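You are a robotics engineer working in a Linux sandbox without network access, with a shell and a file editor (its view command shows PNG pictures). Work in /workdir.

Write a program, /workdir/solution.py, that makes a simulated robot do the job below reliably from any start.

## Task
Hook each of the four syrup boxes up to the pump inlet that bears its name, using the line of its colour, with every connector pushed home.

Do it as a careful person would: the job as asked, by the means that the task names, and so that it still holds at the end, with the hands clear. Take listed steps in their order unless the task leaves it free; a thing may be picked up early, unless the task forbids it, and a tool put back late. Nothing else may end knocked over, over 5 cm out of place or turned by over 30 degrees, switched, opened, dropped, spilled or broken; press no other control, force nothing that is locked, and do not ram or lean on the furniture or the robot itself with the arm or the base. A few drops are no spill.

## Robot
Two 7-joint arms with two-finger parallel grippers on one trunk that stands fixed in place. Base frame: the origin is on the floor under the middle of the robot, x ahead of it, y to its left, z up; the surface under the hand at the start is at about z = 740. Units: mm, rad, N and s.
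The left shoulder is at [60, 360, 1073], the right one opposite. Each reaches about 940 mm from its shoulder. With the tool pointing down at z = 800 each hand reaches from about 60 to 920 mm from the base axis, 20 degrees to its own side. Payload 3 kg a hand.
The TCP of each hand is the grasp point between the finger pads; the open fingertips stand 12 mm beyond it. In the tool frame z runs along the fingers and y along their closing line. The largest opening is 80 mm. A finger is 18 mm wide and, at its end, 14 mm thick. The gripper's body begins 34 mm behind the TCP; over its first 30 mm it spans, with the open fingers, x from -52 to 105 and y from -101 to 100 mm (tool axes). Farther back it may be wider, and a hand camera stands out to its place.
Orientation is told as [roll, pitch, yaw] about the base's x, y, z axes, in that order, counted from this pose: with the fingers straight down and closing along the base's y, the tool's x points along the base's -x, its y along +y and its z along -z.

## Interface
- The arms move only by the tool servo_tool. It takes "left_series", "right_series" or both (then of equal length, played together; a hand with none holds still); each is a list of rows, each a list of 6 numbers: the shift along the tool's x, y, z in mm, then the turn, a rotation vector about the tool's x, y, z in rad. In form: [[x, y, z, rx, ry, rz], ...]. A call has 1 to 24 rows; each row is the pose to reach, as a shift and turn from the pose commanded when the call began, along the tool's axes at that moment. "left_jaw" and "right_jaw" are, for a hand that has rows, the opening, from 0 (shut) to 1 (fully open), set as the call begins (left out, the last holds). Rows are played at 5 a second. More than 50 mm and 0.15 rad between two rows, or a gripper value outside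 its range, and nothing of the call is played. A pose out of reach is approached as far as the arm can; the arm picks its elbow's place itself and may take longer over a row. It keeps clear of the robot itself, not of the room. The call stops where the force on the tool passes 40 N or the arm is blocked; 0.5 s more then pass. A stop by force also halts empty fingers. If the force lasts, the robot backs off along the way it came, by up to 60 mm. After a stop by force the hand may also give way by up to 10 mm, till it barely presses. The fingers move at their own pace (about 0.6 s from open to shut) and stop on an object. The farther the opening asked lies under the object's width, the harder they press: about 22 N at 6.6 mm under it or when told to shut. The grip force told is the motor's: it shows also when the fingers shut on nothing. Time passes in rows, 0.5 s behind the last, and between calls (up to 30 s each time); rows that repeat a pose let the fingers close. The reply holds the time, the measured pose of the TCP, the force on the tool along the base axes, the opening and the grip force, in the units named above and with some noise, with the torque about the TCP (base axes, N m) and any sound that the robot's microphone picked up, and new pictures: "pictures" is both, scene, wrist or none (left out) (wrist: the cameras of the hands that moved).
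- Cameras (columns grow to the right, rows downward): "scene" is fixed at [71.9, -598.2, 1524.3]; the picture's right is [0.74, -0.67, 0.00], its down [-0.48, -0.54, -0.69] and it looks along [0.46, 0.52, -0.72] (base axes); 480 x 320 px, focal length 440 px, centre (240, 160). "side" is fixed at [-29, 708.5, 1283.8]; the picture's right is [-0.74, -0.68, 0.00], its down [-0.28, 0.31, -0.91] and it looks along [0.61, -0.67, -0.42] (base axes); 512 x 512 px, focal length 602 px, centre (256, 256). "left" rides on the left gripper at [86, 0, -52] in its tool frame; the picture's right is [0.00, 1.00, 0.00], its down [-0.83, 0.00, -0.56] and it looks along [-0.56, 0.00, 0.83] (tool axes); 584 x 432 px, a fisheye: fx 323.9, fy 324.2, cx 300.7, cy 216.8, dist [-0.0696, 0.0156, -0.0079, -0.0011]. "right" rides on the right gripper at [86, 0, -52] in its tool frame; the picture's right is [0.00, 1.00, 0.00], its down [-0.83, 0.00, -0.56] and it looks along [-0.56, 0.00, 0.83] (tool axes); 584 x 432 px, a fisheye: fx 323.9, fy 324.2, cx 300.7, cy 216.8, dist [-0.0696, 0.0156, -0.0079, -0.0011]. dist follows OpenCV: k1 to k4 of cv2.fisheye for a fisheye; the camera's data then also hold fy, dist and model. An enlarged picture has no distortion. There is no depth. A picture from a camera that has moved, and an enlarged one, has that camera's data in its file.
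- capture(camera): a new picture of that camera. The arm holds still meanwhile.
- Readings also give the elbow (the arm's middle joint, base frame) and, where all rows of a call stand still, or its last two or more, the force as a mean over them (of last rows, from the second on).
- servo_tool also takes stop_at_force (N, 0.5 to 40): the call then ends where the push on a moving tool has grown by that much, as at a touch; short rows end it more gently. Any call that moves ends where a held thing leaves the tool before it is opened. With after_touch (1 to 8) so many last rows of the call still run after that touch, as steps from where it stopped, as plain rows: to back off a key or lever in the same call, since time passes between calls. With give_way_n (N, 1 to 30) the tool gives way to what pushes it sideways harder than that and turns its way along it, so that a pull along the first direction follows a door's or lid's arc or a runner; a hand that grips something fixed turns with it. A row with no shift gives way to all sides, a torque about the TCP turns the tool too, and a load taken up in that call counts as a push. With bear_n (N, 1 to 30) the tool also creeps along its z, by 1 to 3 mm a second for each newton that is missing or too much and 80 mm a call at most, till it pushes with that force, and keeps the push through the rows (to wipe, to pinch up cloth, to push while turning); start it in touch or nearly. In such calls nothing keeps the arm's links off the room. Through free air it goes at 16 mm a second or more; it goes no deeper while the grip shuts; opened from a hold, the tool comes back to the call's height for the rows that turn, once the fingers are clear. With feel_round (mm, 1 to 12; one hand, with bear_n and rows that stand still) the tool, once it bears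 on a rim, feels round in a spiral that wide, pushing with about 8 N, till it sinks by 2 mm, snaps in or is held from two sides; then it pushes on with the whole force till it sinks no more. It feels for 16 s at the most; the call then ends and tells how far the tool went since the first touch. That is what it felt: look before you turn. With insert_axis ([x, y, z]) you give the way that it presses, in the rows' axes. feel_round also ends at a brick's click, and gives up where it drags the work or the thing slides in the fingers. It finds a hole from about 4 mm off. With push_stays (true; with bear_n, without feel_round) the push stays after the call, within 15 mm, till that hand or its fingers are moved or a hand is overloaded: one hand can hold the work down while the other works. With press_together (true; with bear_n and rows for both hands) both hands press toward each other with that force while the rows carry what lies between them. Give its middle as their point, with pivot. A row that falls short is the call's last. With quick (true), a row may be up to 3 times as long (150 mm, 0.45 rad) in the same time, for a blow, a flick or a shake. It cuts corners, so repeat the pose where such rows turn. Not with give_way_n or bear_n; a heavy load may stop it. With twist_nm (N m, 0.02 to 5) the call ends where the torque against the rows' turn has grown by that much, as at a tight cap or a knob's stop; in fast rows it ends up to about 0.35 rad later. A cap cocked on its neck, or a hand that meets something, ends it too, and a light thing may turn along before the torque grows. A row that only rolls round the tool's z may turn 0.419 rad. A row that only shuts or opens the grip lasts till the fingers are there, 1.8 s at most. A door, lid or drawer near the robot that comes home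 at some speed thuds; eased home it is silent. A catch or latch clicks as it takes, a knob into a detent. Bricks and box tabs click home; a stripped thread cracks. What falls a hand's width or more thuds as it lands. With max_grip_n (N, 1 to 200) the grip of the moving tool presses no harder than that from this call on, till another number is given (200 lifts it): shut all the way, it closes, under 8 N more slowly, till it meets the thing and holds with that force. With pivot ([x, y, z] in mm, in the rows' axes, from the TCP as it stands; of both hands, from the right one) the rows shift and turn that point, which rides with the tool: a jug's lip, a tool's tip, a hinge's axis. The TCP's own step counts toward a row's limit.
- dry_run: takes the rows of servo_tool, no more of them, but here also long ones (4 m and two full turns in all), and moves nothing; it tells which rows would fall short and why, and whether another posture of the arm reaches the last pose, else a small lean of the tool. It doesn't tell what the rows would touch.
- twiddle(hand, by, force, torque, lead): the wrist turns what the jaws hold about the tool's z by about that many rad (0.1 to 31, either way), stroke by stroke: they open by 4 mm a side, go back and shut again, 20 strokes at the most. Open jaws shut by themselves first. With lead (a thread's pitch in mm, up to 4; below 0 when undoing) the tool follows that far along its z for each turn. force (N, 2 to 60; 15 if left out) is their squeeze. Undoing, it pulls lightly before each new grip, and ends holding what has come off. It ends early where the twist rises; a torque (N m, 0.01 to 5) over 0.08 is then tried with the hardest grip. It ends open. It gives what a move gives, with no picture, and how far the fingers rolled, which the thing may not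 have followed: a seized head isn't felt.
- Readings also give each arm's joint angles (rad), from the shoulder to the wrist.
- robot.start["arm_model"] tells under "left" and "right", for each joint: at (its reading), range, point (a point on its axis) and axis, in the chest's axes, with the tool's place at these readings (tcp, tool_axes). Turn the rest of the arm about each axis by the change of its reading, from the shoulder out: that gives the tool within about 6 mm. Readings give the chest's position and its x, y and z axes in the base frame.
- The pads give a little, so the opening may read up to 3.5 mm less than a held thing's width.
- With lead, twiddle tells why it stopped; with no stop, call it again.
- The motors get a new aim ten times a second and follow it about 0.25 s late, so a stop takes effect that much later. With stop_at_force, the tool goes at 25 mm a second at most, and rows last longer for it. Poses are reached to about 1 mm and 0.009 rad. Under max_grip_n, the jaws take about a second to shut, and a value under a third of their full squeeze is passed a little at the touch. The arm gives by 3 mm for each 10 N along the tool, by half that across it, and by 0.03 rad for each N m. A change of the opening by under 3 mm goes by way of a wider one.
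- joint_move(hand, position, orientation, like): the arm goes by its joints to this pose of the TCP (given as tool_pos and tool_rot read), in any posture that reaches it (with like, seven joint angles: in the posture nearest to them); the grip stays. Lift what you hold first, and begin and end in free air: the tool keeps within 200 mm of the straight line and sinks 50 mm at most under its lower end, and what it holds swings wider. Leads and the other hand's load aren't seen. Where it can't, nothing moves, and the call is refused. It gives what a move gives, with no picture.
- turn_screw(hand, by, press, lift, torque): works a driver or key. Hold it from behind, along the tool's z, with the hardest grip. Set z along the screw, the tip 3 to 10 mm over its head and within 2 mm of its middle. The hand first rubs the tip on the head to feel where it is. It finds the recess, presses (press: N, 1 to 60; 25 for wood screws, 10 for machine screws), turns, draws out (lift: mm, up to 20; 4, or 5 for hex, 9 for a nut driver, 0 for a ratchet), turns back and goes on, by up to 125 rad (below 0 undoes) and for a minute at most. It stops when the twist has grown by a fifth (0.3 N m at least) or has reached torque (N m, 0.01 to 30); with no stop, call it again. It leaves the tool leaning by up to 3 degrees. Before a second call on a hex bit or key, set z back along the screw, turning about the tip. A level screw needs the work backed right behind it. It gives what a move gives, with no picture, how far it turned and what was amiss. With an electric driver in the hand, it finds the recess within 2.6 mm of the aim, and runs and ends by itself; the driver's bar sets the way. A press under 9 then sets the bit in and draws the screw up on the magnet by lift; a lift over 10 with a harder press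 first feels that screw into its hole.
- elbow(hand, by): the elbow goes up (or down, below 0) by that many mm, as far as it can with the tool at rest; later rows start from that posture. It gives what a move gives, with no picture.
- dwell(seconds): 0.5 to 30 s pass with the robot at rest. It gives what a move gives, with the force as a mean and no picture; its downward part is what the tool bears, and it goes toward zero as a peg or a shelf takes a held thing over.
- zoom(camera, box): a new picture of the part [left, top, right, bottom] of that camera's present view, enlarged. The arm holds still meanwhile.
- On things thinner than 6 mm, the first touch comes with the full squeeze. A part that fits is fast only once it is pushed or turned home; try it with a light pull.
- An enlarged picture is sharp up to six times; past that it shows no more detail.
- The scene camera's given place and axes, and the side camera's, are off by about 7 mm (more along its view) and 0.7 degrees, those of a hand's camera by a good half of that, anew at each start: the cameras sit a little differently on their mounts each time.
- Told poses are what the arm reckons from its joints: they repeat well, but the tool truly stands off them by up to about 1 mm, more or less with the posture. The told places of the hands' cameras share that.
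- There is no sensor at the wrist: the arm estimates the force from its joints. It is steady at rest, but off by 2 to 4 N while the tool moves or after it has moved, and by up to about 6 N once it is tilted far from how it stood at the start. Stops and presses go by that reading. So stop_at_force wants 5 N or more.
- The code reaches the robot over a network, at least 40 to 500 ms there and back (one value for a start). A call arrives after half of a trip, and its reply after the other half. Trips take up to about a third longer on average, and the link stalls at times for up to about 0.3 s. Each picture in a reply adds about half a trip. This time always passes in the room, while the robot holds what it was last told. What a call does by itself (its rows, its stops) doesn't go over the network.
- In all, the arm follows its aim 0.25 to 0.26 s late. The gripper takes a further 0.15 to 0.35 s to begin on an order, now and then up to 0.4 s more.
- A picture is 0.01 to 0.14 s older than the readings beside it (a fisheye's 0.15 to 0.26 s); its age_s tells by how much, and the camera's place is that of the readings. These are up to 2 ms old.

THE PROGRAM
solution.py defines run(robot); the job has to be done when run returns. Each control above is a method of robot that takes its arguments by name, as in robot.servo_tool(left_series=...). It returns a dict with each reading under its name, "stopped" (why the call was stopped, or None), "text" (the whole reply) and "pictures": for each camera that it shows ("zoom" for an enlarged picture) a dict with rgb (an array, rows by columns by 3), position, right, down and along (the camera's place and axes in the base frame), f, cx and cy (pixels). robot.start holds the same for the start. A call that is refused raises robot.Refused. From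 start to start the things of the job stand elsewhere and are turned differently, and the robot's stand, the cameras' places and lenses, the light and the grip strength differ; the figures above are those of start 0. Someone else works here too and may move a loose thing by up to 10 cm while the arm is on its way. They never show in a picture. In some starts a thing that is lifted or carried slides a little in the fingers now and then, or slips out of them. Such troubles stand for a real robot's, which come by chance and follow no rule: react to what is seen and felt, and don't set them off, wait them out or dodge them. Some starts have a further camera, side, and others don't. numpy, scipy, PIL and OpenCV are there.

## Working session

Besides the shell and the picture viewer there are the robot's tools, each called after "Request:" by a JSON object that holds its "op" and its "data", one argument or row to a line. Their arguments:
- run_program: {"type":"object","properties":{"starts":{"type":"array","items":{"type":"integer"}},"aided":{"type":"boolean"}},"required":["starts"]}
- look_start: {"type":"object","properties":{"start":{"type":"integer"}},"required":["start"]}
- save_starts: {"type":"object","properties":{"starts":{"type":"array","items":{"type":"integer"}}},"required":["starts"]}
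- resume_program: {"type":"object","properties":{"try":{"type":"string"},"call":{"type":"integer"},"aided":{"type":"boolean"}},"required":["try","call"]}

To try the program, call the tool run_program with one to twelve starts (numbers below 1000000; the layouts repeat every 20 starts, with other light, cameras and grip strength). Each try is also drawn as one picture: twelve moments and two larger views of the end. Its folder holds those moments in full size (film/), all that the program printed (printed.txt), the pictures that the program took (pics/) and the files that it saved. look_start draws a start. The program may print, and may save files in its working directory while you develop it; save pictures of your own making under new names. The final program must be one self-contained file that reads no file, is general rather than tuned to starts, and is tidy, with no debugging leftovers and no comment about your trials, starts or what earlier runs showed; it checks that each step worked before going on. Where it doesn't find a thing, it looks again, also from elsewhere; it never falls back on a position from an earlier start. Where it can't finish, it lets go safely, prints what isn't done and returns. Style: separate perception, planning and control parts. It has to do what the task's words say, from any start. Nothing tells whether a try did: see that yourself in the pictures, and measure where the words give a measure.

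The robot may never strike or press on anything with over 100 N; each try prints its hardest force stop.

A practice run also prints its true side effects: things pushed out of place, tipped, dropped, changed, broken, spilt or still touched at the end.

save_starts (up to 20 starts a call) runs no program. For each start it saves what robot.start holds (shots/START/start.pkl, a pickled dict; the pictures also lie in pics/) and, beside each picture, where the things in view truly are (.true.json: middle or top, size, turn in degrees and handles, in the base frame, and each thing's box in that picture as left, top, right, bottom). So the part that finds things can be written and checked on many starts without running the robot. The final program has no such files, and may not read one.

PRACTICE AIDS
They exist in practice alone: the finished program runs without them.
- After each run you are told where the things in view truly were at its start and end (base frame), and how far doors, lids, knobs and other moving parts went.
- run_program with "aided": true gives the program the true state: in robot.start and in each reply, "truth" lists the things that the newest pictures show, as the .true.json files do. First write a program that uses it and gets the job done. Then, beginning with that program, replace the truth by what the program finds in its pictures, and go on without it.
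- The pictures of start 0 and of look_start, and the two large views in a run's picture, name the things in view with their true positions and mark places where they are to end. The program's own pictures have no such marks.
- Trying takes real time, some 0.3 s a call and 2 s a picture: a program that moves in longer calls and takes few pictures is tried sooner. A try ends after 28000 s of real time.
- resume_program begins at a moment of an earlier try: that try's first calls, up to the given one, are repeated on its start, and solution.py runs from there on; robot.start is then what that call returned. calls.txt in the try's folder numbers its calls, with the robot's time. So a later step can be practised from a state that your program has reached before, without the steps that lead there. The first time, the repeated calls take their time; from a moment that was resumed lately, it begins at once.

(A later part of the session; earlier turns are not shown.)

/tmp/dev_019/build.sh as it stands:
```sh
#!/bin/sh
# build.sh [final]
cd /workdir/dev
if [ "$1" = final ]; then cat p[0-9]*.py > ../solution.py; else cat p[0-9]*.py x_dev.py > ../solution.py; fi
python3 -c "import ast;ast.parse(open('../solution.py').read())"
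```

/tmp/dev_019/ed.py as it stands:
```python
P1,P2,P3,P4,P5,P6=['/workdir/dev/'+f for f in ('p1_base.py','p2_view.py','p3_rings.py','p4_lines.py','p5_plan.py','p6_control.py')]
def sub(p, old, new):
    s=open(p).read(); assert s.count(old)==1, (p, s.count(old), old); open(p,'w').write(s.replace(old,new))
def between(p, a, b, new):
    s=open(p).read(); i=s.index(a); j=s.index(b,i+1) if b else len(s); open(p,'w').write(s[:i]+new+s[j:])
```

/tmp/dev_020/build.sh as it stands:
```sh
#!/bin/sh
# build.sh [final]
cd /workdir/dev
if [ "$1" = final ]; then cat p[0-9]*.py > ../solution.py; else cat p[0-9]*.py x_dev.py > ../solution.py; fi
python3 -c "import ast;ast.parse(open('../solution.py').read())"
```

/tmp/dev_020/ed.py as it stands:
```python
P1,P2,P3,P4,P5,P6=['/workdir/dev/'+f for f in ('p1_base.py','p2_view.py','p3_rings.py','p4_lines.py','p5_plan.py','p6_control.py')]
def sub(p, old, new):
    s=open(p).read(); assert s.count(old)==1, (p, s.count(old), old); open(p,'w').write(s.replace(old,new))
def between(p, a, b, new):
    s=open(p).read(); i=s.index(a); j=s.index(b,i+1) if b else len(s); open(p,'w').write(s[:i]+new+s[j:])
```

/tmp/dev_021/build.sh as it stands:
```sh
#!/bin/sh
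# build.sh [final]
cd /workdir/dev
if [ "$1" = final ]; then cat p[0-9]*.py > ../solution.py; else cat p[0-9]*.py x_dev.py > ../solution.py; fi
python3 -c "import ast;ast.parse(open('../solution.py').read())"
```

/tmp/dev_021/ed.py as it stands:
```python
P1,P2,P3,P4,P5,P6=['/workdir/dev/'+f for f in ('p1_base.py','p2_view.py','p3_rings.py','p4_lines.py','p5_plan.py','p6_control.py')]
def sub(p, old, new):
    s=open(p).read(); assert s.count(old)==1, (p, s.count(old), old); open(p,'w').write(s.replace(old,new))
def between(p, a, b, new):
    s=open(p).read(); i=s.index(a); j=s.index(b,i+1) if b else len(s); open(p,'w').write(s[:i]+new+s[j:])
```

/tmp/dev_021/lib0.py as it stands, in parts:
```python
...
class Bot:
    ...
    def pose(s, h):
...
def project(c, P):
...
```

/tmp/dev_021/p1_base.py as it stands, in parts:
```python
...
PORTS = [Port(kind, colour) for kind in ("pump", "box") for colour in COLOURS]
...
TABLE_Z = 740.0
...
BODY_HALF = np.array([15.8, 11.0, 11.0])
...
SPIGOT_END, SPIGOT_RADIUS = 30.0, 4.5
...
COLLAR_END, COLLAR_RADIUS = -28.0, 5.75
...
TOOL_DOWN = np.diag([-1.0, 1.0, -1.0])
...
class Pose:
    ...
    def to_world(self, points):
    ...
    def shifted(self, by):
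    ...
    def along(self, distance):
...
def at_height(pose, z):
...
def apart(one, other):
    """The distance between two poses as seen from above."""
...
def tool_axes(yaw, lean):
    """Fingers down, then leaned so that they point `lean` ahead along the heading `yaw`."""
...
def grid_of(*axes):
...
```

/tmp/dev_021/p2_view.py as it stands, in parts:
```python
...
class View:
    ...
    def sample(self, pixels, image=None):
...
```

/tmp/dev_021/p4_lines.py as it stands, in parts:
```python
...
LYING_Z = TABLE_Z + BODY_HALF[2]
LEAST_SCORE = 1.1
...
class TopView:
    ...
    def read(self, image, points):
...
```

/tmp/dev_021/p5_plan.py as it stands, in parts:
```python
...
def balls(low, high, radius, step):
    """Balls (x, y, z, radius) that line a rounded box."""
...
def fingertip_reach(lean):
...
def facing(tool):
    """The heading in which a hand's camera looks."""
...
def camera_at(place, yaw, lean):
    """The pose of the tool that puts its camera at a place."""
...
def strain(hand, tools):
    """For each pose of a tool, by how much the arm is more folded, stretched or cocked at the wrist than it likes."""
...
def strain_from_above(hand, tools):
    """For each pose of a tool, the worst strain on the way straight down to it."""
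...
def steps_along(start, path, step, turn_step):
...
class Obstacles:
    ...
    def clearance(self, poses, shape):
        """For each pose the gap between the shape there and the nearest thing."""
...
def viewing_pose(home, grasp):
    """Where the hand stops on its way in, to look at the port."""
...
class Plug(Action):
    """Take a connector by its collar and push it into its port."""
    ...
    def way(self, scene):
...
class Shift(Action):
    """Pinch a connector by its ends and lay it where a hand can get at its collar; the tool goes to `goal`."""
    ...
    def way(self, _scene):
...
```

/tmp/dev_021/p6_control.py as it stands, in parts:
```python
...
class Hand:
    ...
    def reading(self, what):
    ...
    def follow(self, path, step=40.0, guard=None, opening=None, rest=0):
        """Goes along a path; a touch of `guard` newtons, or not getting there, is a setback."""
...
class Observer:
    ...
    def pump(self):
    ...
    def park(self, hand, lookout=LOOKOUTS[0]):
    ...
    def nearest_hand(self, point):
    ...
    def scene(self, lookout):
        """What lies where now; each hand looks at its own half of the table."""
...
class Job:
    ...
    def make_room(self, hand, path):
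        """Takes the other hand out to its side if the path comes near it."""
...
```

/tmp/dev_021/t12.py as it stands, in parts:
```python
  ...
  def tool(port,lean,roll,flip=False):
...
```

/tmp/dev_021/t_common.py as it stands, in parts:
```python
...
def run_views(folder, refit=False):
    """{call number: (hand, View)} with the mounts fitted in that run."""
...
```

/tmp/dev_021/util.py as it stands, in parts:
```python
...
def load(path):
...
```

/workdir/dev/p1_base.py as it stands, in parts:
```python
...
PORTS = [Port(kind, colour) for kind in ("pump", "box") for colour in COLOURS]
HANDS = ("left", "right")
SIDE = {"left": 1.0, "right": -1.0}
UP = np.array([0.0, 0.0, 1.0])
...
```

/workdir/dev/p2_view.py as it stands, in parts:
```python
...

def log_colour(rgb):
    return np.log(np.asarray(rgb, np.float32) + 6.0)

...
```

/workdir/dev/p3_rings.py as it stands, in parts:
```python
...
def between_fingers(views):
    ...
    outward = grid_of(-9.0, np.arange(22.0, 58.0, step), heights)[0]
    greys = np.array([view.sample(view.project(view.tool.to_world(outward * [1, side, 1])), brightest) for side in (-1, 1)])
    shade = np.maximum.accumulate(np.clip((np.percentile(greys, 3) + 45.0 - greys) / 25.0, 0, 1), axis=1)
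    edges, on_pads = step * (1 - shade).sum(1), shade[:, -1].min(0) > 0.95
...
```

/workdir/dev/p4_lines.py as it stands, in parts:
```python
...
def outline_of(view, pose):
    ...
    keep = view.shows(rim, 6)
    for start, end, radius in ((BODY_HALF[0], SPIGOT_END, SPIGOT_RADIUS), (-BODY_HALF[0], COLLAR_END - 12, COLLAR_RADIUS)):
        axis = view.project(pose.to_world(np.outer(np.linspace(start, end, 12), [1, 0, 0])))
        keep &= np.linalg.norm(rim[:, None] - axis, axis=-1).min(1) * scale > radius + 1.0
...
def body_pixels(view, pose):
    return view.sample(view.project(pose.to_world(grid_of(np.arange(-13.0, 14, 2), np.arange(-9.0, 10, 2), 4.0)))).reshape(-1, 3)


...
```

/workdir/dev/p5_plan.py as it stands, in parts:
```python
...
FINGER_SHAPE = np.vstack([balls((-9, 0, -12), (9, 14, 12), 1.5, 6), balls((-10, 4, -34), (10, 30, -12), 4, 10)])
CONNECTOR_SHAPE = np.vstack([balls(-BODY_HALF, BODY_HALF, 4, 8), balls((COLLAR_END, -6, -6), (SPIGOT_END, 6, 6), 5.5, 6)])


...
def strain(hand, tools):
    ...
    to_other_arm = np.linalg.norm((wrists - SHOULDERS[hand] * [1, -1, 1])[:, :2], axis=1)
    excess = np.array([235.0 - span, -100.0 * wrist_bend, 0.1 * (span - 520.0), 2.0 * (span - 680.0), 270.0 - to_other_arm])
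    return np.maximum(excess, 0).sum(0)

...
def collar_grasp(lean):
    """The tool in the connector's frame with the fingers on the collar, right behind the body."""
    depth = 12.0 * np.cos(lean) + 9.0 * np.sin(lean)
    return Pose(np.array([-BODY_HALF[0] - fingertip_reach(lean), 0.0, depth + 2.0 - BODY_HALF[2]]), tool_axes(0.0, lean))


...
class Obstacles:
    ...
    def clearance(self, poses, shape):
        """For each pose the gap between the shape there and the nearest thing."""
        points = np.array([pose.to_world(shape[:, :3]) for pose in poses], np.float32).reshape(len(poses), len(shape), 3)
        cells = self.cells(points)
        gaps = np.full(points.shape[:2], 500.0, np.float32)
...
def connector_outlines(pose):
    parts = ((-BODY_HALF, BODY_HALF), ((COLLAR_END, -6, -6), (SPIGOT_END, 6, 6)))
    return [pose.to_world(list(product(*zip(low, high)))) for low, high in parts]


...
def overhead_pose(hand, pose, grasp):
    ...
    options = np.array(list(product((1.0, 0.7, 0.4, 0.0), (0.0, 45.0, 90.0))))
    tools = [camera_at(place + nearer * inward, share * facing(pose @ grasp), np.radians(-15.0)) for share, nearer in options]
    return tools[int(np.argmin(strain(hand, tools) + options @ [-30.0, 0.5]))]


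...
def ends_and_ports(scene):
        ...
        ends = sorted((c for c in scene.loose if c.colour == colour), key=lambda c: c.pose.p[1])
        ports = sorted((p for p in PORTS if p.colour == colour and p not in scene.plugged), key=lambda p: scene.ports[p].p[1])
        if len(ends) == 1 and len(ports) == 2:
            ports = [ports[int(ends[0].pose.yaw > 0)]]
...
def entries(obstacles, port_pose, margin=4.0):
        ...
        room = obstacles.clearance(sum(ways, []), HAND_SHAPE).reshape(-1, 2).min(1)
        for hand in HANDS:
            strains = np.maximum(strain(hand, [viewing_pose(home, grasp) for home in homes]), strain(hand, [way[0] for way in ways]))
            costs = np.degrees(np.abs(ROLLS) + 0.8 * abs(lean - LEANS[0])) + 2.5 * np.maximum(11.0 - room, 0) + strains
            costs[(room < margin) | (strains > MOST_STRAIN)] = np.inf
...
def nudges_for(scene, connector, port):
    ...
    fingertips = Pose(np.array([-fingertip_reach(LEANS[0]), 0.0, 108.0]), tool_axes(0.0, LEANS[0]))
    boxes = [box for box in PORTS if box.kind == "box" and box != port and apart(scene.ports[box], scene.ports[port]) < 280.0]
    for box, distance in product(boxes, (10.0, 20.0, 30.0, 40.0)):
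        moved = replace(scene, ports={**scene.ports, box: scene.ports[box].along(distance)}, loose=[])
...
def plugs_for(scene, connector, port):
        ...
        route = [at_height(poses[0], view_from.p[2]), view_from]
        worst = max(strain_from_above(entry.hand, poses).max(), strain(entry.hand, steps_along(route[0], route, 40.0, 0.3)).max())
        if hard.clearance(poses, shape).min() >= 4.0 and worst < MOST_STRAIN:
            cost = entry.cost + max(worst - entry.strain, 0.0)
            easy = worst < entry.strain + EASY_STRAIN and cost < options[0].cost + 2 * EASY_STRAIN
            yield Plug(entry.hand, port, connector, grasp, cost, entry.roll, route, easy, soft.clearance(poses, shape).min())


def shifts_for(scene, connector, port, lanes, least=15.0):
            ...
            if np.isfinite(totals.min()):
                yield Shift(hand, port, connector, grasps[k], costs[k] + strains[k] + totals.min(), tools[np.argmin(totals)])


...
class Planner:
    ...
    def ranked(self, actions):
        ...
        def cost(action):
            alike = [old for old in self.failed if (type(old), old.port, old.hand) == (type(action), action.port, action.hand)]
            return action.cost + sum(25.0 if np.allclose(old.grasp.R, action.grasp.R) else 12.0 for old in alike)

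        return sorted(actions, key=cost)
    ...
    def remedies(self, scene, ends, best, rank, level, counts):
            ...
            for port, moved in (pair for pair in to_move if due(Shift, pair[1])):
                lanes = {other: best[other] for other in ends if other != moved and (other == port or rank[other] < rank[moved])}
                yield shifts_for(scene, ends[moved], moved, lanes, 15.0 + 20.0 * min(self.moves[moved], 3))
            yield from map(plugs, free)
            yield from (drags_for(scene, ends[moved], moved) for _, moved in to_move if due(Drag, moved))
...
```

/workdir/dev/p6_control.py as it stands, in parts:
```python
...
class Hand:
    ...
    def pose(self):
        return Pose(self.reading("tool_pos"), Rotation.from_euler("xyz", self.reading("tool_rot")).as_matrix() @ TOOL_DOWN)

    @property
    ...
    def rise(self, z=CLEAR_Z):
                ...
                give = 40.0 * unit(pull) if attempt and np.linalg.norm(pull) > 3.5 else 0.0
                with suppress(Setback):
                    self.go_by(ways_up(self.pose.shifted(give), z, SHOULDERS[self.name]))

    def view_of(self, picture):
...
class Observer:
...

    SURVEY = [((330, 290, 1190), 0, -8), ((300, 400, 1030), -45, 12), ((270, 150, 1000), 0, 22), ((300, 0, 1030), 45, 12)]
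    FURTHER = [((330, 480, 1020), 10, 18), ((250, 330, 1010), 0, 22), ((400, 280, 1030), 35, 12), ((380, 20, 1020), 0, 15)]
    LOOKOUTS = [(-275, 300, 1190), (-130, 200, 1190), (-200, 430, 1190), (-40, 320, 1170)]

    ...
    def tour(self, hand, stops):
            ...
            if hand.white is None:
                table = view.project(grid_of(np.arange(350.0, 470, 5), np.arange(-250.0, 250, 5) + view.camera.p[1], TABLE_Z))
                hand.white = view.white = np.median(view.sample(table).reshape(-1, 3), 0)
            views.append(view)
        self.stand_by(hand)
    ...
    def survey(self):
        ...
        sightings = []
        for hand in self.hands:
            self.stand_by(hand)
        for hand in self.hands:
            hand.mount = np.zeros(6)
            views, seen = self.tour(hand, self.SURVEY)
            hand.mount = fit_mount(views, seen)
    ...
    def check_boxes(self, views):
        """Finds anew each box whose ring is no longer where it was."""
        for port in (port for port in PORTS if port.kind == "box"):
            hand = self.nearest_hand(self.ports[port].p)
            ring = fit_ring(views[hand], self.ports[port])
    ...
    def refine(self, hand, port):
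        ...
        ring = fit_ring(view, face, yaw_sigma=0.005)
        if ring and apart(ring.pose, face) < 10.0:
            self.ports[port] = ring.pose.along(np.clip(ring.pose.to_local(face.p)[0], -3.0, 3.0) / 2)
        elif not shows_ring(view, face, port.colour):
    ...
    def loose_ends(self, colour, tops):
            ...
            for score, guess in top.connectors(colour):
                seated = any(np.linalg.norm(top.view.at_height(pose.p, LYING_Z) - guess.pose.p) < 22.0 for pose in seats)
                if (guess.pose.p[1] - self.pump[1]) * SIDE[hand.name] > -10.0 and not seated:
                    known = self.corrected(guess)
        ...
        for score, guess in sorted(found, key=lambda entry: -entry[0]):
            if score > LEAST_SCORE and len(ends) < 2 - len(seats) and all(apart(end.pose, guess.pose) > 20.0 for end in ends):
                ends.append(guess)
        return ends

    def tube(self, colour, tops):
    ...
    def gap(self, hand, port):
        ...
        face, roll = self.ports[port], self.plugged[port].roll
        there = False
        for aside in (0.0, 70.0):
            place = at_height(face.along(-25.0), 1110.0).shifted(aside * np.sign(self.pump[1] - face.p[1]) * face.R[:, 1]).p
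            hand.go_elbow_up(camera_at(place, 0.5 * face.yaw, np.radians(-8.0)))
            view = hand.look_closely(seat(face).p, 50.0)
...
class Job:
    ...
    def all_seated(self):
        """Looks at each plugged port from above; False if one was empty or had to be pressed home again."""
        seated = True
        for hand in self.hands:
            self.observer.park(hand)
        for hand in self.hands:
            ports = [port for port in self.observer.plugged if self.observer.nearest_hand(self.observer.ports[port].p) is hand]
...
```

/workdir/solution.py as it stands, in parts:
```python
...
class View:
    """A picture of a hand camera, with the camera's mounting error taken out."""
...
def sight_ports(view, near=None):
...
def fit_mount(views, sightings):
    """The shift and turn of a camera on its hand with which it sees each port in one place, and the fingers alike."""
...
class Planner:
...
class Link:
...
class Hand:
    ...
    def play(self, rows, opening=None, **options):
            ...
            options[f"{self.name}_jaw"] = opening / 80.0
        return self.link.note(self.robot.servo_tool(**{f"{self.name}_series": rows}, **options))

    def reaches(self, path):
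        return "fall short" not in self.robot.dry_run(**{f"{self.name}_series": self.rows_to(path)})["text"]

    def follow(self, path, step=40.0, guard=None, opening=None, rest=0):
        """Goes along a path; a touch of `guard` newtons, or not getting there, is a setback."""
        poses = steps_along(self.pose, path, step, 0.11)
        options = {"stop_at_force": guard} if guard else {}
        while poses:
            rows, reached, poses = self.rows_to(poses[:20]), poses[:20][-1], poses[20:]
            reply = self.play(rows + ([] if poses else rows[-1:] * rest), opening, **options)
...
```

```bash
cd /workdir/dev; mkdir -p /tmp/dev_021b && cp p[0-9]*.py /tmp/dev_021b/; cat > /tmp/e.py <<'E'
exec(open('ed.py').read())
sub(P3,'''    greys = np.array([view.sample(view.project(view.tool.to_world(outward * [1, side, 1])), brightest) for side in (-1, 1)])
''','''    greys = view.sample(view.project(view.tool.to_world([outward * [1, -1, 1], outward])), brightest)
''')
sub(P4,'''    for start, end, radius in ((BODY_HALF[0], SPIGOT_END, SPIGOT_RADIUS), (-BODY_HALF[0], COLLAR_END - 12, COLLAR_RADIUS)):
''','''    spigot, collar = (BODY_HALF[0], SPIGOT_END, SPIGOT_RADIUS), (-BODY_HALF[0], COLLAR_END - 12, COLLAR_RADIUS)
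    for start, end, radius in (spigot, collar):
''')
sub(P4,'''    return view.sample(view.project(pose.to_world(grid_of(np.arange(-13.0, 14, 2), np.arange(-9.0, 10, 2), 4.0)))).reshape(-1, 3)
''','''    points = grid_of(np.arange(-13.0, 14, 2), np.arange(-9.0, 10, 2), 4.0).reshape(-1, 3)
    return view.sample(view.project(pose.to_world(points)))
''')
sub(P5,'''CONNECTOR_SHAPE = np.vstack([balls(-BODY_HALF, BODY_HALF, 4, 8), balls((COLLAR_END, -6, -6), (SPIGOT_END, 6, 6), 5.5, 6)])
''','''CONNECTOR_BODY, CONNECTOR_STEM = (-BODY_HALF, BODY_HALF), ((COLLAR_END, -6, -6), (SPIGOT_END, 6, 6))
CONNECTOR_SHAPE = np.vstack([balls(*CONNECTOR_BODY, 4, 8), balls(*CONNECTOR_STEM, 5.5, 6)])
''')
sub(P5,'''    parts = ((-BODY_HALF, BODY_HALF), ((COLLAR_END, -6, -6), (SPIGOT_END, 6, 6)))
    return [pose.to_world(list(product(*zip(low, high)))) for low, high in parts]
''','''    return [pose.to_world(list(product(*zip(low, high)))) for low, high in (CONNECTOR_BODY, CONNECTOR_STEM)]
''')
sub(P5,'''    excess = np.array([235.0 - span, -100.0 * wrist_bend, 0.1 * (span - 520.0), 2.0 * (span - 680.0), 270.0 - to_other_arm])
''','''    excess = [235.0 - span, -100.0 * wrist_bend, 0.1 * (span - 520.0), 2.0 * (span - 680.0), 270.0 - to_other_arm]
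''')
sub(P5,'''    depth = 12.0 * np.cos(lean) + 9.0 * np.sin(lean)
    return Pose(np.array([-BODY_HALF[0] - fingertip_reach(lean), 0.0, depth + 2.0 - BODY_HALF[2]]), tool_axes(0.0, lean))
''','''    height = 12.0 * np.cos(lean) + 9.0 * np.sin(lean) + 2.0 - BODY_HALF[2]
    return Pose(np.array([-BODY_HALF[0] - fingertip_reach(lean), 0.0, height]), tool_axes(0.0, lean))
''')
sub(P5,'''        points = np.array([pose.to_world(shape[:, :3]) for pose in poses], np.float32).reshape(len(poses), len(shape), 3)
''','''        points = np.array([pose.to_world(shape[:, :3]) for pose in poses], np.float32).reshape(-1, len(shape), 3)
''')
sub(P5,'''    tools = [camera_at(place + nearer * inward, share * facing(pose @ grasp), np.radians(-15.0)) for share, nearer in options]
''','''    tools = [camera_at(place + nearer * inward, share * facing(pose @ grasp), np.radians(-15.0))
             for share, nearer in options]
''')
sub(P5,'''        ports = sorted((p for p in PORTS if p.colour == colour and p not in scene.plugged), key=lambda p: scene.ports[p].p[1])
''','''        ports = [port for port in PORTS if port.colour == colour and port not in scene.plugged]
        ports.sort(key=lambda port: scene.ports[port].p[1])
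''')
sub(P5,'''        for hand in HANDS:
            strains = np.maximum(strain(hand, [viewing_pose(home, grasp) for home in homes]), strain(hand, [way[0] for way in ways]))
''','''        views_from = [viewing_pose(home, grasp) for home in homes]
        for hand in HANDS:
            strains = np.maximum(strain(hand, views_from), strain(hand, [way[0] for way in ways]))
''')
sub(P5,'''    boxes = [box for box in PORTS if box.kind == "box" and box != port and apart(scene.ports[box], scene.ports[port]) < 280.0]
''','''    boxes = [box for box in BOXES if box != port and apart(scene.ports[box], scene.ports[port]) < 280.0]
''')
sub(P1,'''HANDS = ("left", "right")
''','''BOXES = [port for port in PORTS if port.kind == "box"]
HANDS = ("left", "right")
''')
sub(P6,'''        for port in (port for port in PORTS if port.kind == "box"):
''','''        for port in BOXES:
''')
sub(P5,'''        worst = max(strain_from_above(entry.hand, poses).max(), strain(entry.hand, steps_along(route[0], route, 40.0, 0.3)).max())
''','''        worst = max(strain_from_above(entry.hand, poses).max(),
                    strain(entry.hand, steps_along(route[0], route, 40.0, 0.3)).max())
''')
sub(P5,'''            yield Plug(entry.hand, port, connector, grasp, cost, entry.roll, route, easy, soft.clearance(poses, shape).min())
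''','''            tube_gap = soft.clearance(poses, shape).min()
            yield Plug(entry.hand, port, connector, grasp, cost, entry.roll, route, easy, tube_gap)
''')
sub(P5,'''                yield Shift(hand, port, connector, grasps[k], costs[k] + strains[k] + totals.min(), tools[np.argmin(totals)])
''','''                cost = costs[k] + strains[k] + totals.min()
                yield Shift(hand, port, connector, grasps[k], cost, tools[np.argmin(totals)])
''')
sub(P5,'''            alike = [old for old in self.failed if (type(old), old.port, old.hand) == (type(action), action.port, action.hand)]
''','''            alike = [old for old in self.failed
                     if (type(old), old.port, old.hand) == (type(action), action.port, action.hand)]
''')
sub(P5,'''                lanes = {other: best[other] for other in ends if other != moved and (other == port or rank[other] < rank[moved])}
''','''                lanes = {other: best[other] for other in ends
                         if other != moved and (other == port or rank[other] < rank[moved])}
''')
sub(P6,'''        return Pose(self.reading("tool_pos"), Rotation.from_euler("xyz", self.reading("tool_rot")).as_matrix() @ TOOL_DOWN)
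''','''        turned = Rotation.from_euler("xyz", self.reading("tool_rot")).as_matrix()
        return Pose(self.reading("tool_pos"), turned @ TOOL_DOWN)
''')
sub(P6,'''    SURVEY = [((330, 290, 1190), 0, -8), ((300, 400, 1030), -45, 12), ((270, 150, 1000), 0, 22), ((300, 0, 1030), 45, 12)]
    FURTHER = [((330, 480, 1020), 10, 18), ((250, 330, 1010), 0, 22), ((400, 280, 1030), 35, 12), ((380, 20, 1020), 0, 15)]
''','''    # The left camera's place, heading and lean (degrees); the right one's are their mirror image.
    SURVEY = [((330, 290, 1190), 0, -8), ((300, 400, 1030), -45, 12),
              ((270, 150, 1000), 0, 22), ((300, 0, 1030), 45, 12)]
    FURTHER = [((330, 480, 1020), 10, 18), ((250, 330, 1010), 0, 22),
               ((400, 280, 1030), 35, 12), ((380, 20, 1020), 0, 15)]
    # The left camera's places for looking down on the table, counted from the pump's foot on the floor.
''')
sub(P6,'''                table = view.project(grid_of(np.arange(350.0, 470, 5), np.arange(-250.0, 250, 5) + view.camera.p[1], TABLE_Z))
                hand.white = view.white = np.median(view.sample(table).reshape(-1, 3), 0)
''','''                hand.white = view.white = table_colour(view)
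''')
sub(P2,'''def log_colour(rgb):
''','''def table_colour(view):
    points = grid_of(np.arange(350.0, 470, 5), np.arange(-250.0, 250, 5) + view.camera.p[1], TABLE_Z).reshape(-1, 3)
    return np.median(view.sample(view.project(points)), 0)


def log_colour(rgb):
''')
sub(P6,'''                seated = any(np.linalg.norm(top.view.at_height(pose.p, LYING_Z) - guess.pose.p) < 22.0 for pose in seats)
''','''                seated = any(np.linalg.norm(top.view.at_height(s.p, LYING_Z) - guess.pose.p) < 22.0 for s in seats)
''')
sub(P6,'''            if score > LEAST_SCORE and len(ends) < 2 - len(seats) and all(apart(end.pose, guess.pose) > 20.0 for end in ends):
                ends.append(guess)
        return ends
''','''            if score > LEAST_SCORE and all(apart(end.pose, guess.pose) > 20.0 for end in ends):
                ends.append(guess)
        return ends[:2 - len(seats)]
''')
sub(P6,'''        there = False
        for aside in (0.0, 70.0):
            place = at_height(face.along(-25.0), 1110.0).shifted(aside * np.sign(self.pump[1] - face.p[1]) * face.R[:, 1]).p
''','''        inward, there = np.sign(self.pump[1] - face.p[1]) * face.R[:, 1], False
        for aside in (0.0, 70.0):
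            place = at_height(face.along(-25.0), 1110.0).p + aside * inward
''')
sub(P6,'''        with suppress(Setback):
            hand.follow([held.along(-3.0) @ grasp, held.along(-5.0).shifted(30.0 * held.R[:, 2]) @ grasp], step=8.0, guard=15.0)
''','''        way_out = [held.along(-3.0), held.along(-5.0).shifted(30.0 * held.R[:, 2])]
        with suppress(Setback):
            hand.follow([pose @ grasp for pose in way_out], step=8.0, guard=15.0)
''')
sub(P6,'''        for hand in self.hands:
            ports = [port for port in self.observer.plugged if self.observer.nearest_hand(self.observer.ports[port].p) is hand]
            for port in sorted(ports, key=lambda port: self.observer.ports[port].p[1]):
                self.make_room(hand, [self.observer.ports[port]])
''','''        for hand in self.hands:
            ports = [port for port in self.observer.plugged if self.observer.nearest_hand(faces[port].p) is hand]
            for port in sorted(ports, key=lambda port: faces[port].p[1]):
                self.make_room(hand, [faces[port]])
''')
sub(P6,'''        seated = True
        for hand in self.hands:
            self.observer.park(hand)
''','''        faces, seated = self.observer.ports, True
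        for hand in self.hands:
            self.observer.park(hand)
''')
sub(P6,'''        if ring and apart(ring.pose, face) < 10.0:
''','''        if ring and apart(ring.pose, face) < 10.0 and (ring.support > 0.6 or abs(ring.pose.yaw - face.yaw) < 0.03):
''')
E
python3 /tmp/e.py; grep -n '.\{121,\}' p[0-9]*.py | cut -c1-175; sh build.sh; python3 - <<'E'
import numpy as np
print(np.array([],np.float32).reshape(-1,5,3).shape)
E
```

```text
(0, 5, 3)
```

```bash
cd /workdir/dev; cat > /tmp/e.py <<'E'
exec(open('ed.py').read())
sub(P6,'''        return self.link.note(self.robot.servo_tool(**{f"{self.name}_series": rows}, **options))

    def reaches(self, path):
        return "fall short" not in self.robot.dry_run(**{f"{self.name}_series": self.rows_to(path)})["text"]
''','''        try:
            return self.link.note(self.robot.servo_tool(**{f"{self.name}_series": rows}, **options))
        except self.robot.Refused as refusal:
            raise Setback(f"a move of the {self.name} hand was refused") from refusal

    def reaches(self, path):
        try:
            return "fall short" not in self.robot.dry_run(**{f"{self.name}_series": self.rows_to(path)})["text"]
        except self.robot.Refused:
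            return False
''')
E
python3 /tmp/e.py; sh build.sh; cat > t57.py <<'E'
exec(open('/workdir/dev/t_common.py').read())
V=run_views('021_start97'); data=pickle.load(open('/workdir/runs/021_start97/log.pkl','rb'))
for h in HANDS:
    vs=[View(v.picture,v.tool,np.zeros(6),v.white) for k,(hh,v) in sorted(V.items())[:8] if hh==h]
    print(table_colour(vs[0]),data[2][h][1],fit_mount(vs,sum((sight_ports(v) for v in vs),[])))
E
python3 t57.py; python3 t47.py 3 64:all 2>&1 | cut -c1-150 | head -12; cp solution.py /tmp/solution_022.py
```

```text
[138.14 127.32 104.18] [138.14 127.32 104.18] [-1.56  0.79  0.36  0.   -0.01  0.  ]
[161.64 153.34 127.62] [161.64 153.34 127.62] [-3.2   1.33  0.58  0.    0.01  0.  ]
64 34 0.9s 
    Plug right pump:orange at 231 227 y81 grasp y0 l19 cost 19 roll 0 easy 1 tube 14 
    Plug right pump:orange at 231 227 y81 grasp y0 l23 cost 19 roll 0 easy 1 tube 14 
    Plug left pump:orange at 231 227 y81 grasp y0 l31 cost 35 roll 20 easy 1 tube 15
64 73 1.6s 
    Shift left pump:green at 451 -217 y-96 grasp y80 l20 cost 126 goal 238 -165 f-39 l20 
    Shift left pump:green at 451 -217 y-96 grasp y90 l20 cost 131 goal 238 -165 f-39 l20 
    Shift left pump:green at 451 -217 y-96 grasp y90 l28 cost 145 goal 237 -164 f-39 l28
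64 102 1.0s 
    Plug left pump:green at 244 -173 y-144 grasp y0 l23 cost 2 roll 0 easy 1 tube 6 
    Plug right pump:green at 244 -173 y-144 grasp y0 l23 cost 5 roll -5 easy 1 tube 6 
    Plug left pump:green at 244 -173 y-144 grasp y0 l19 cost 11 roll 0 easy 1 tube 6
cp: cannot stat 'solution.py': No such file or directory
```

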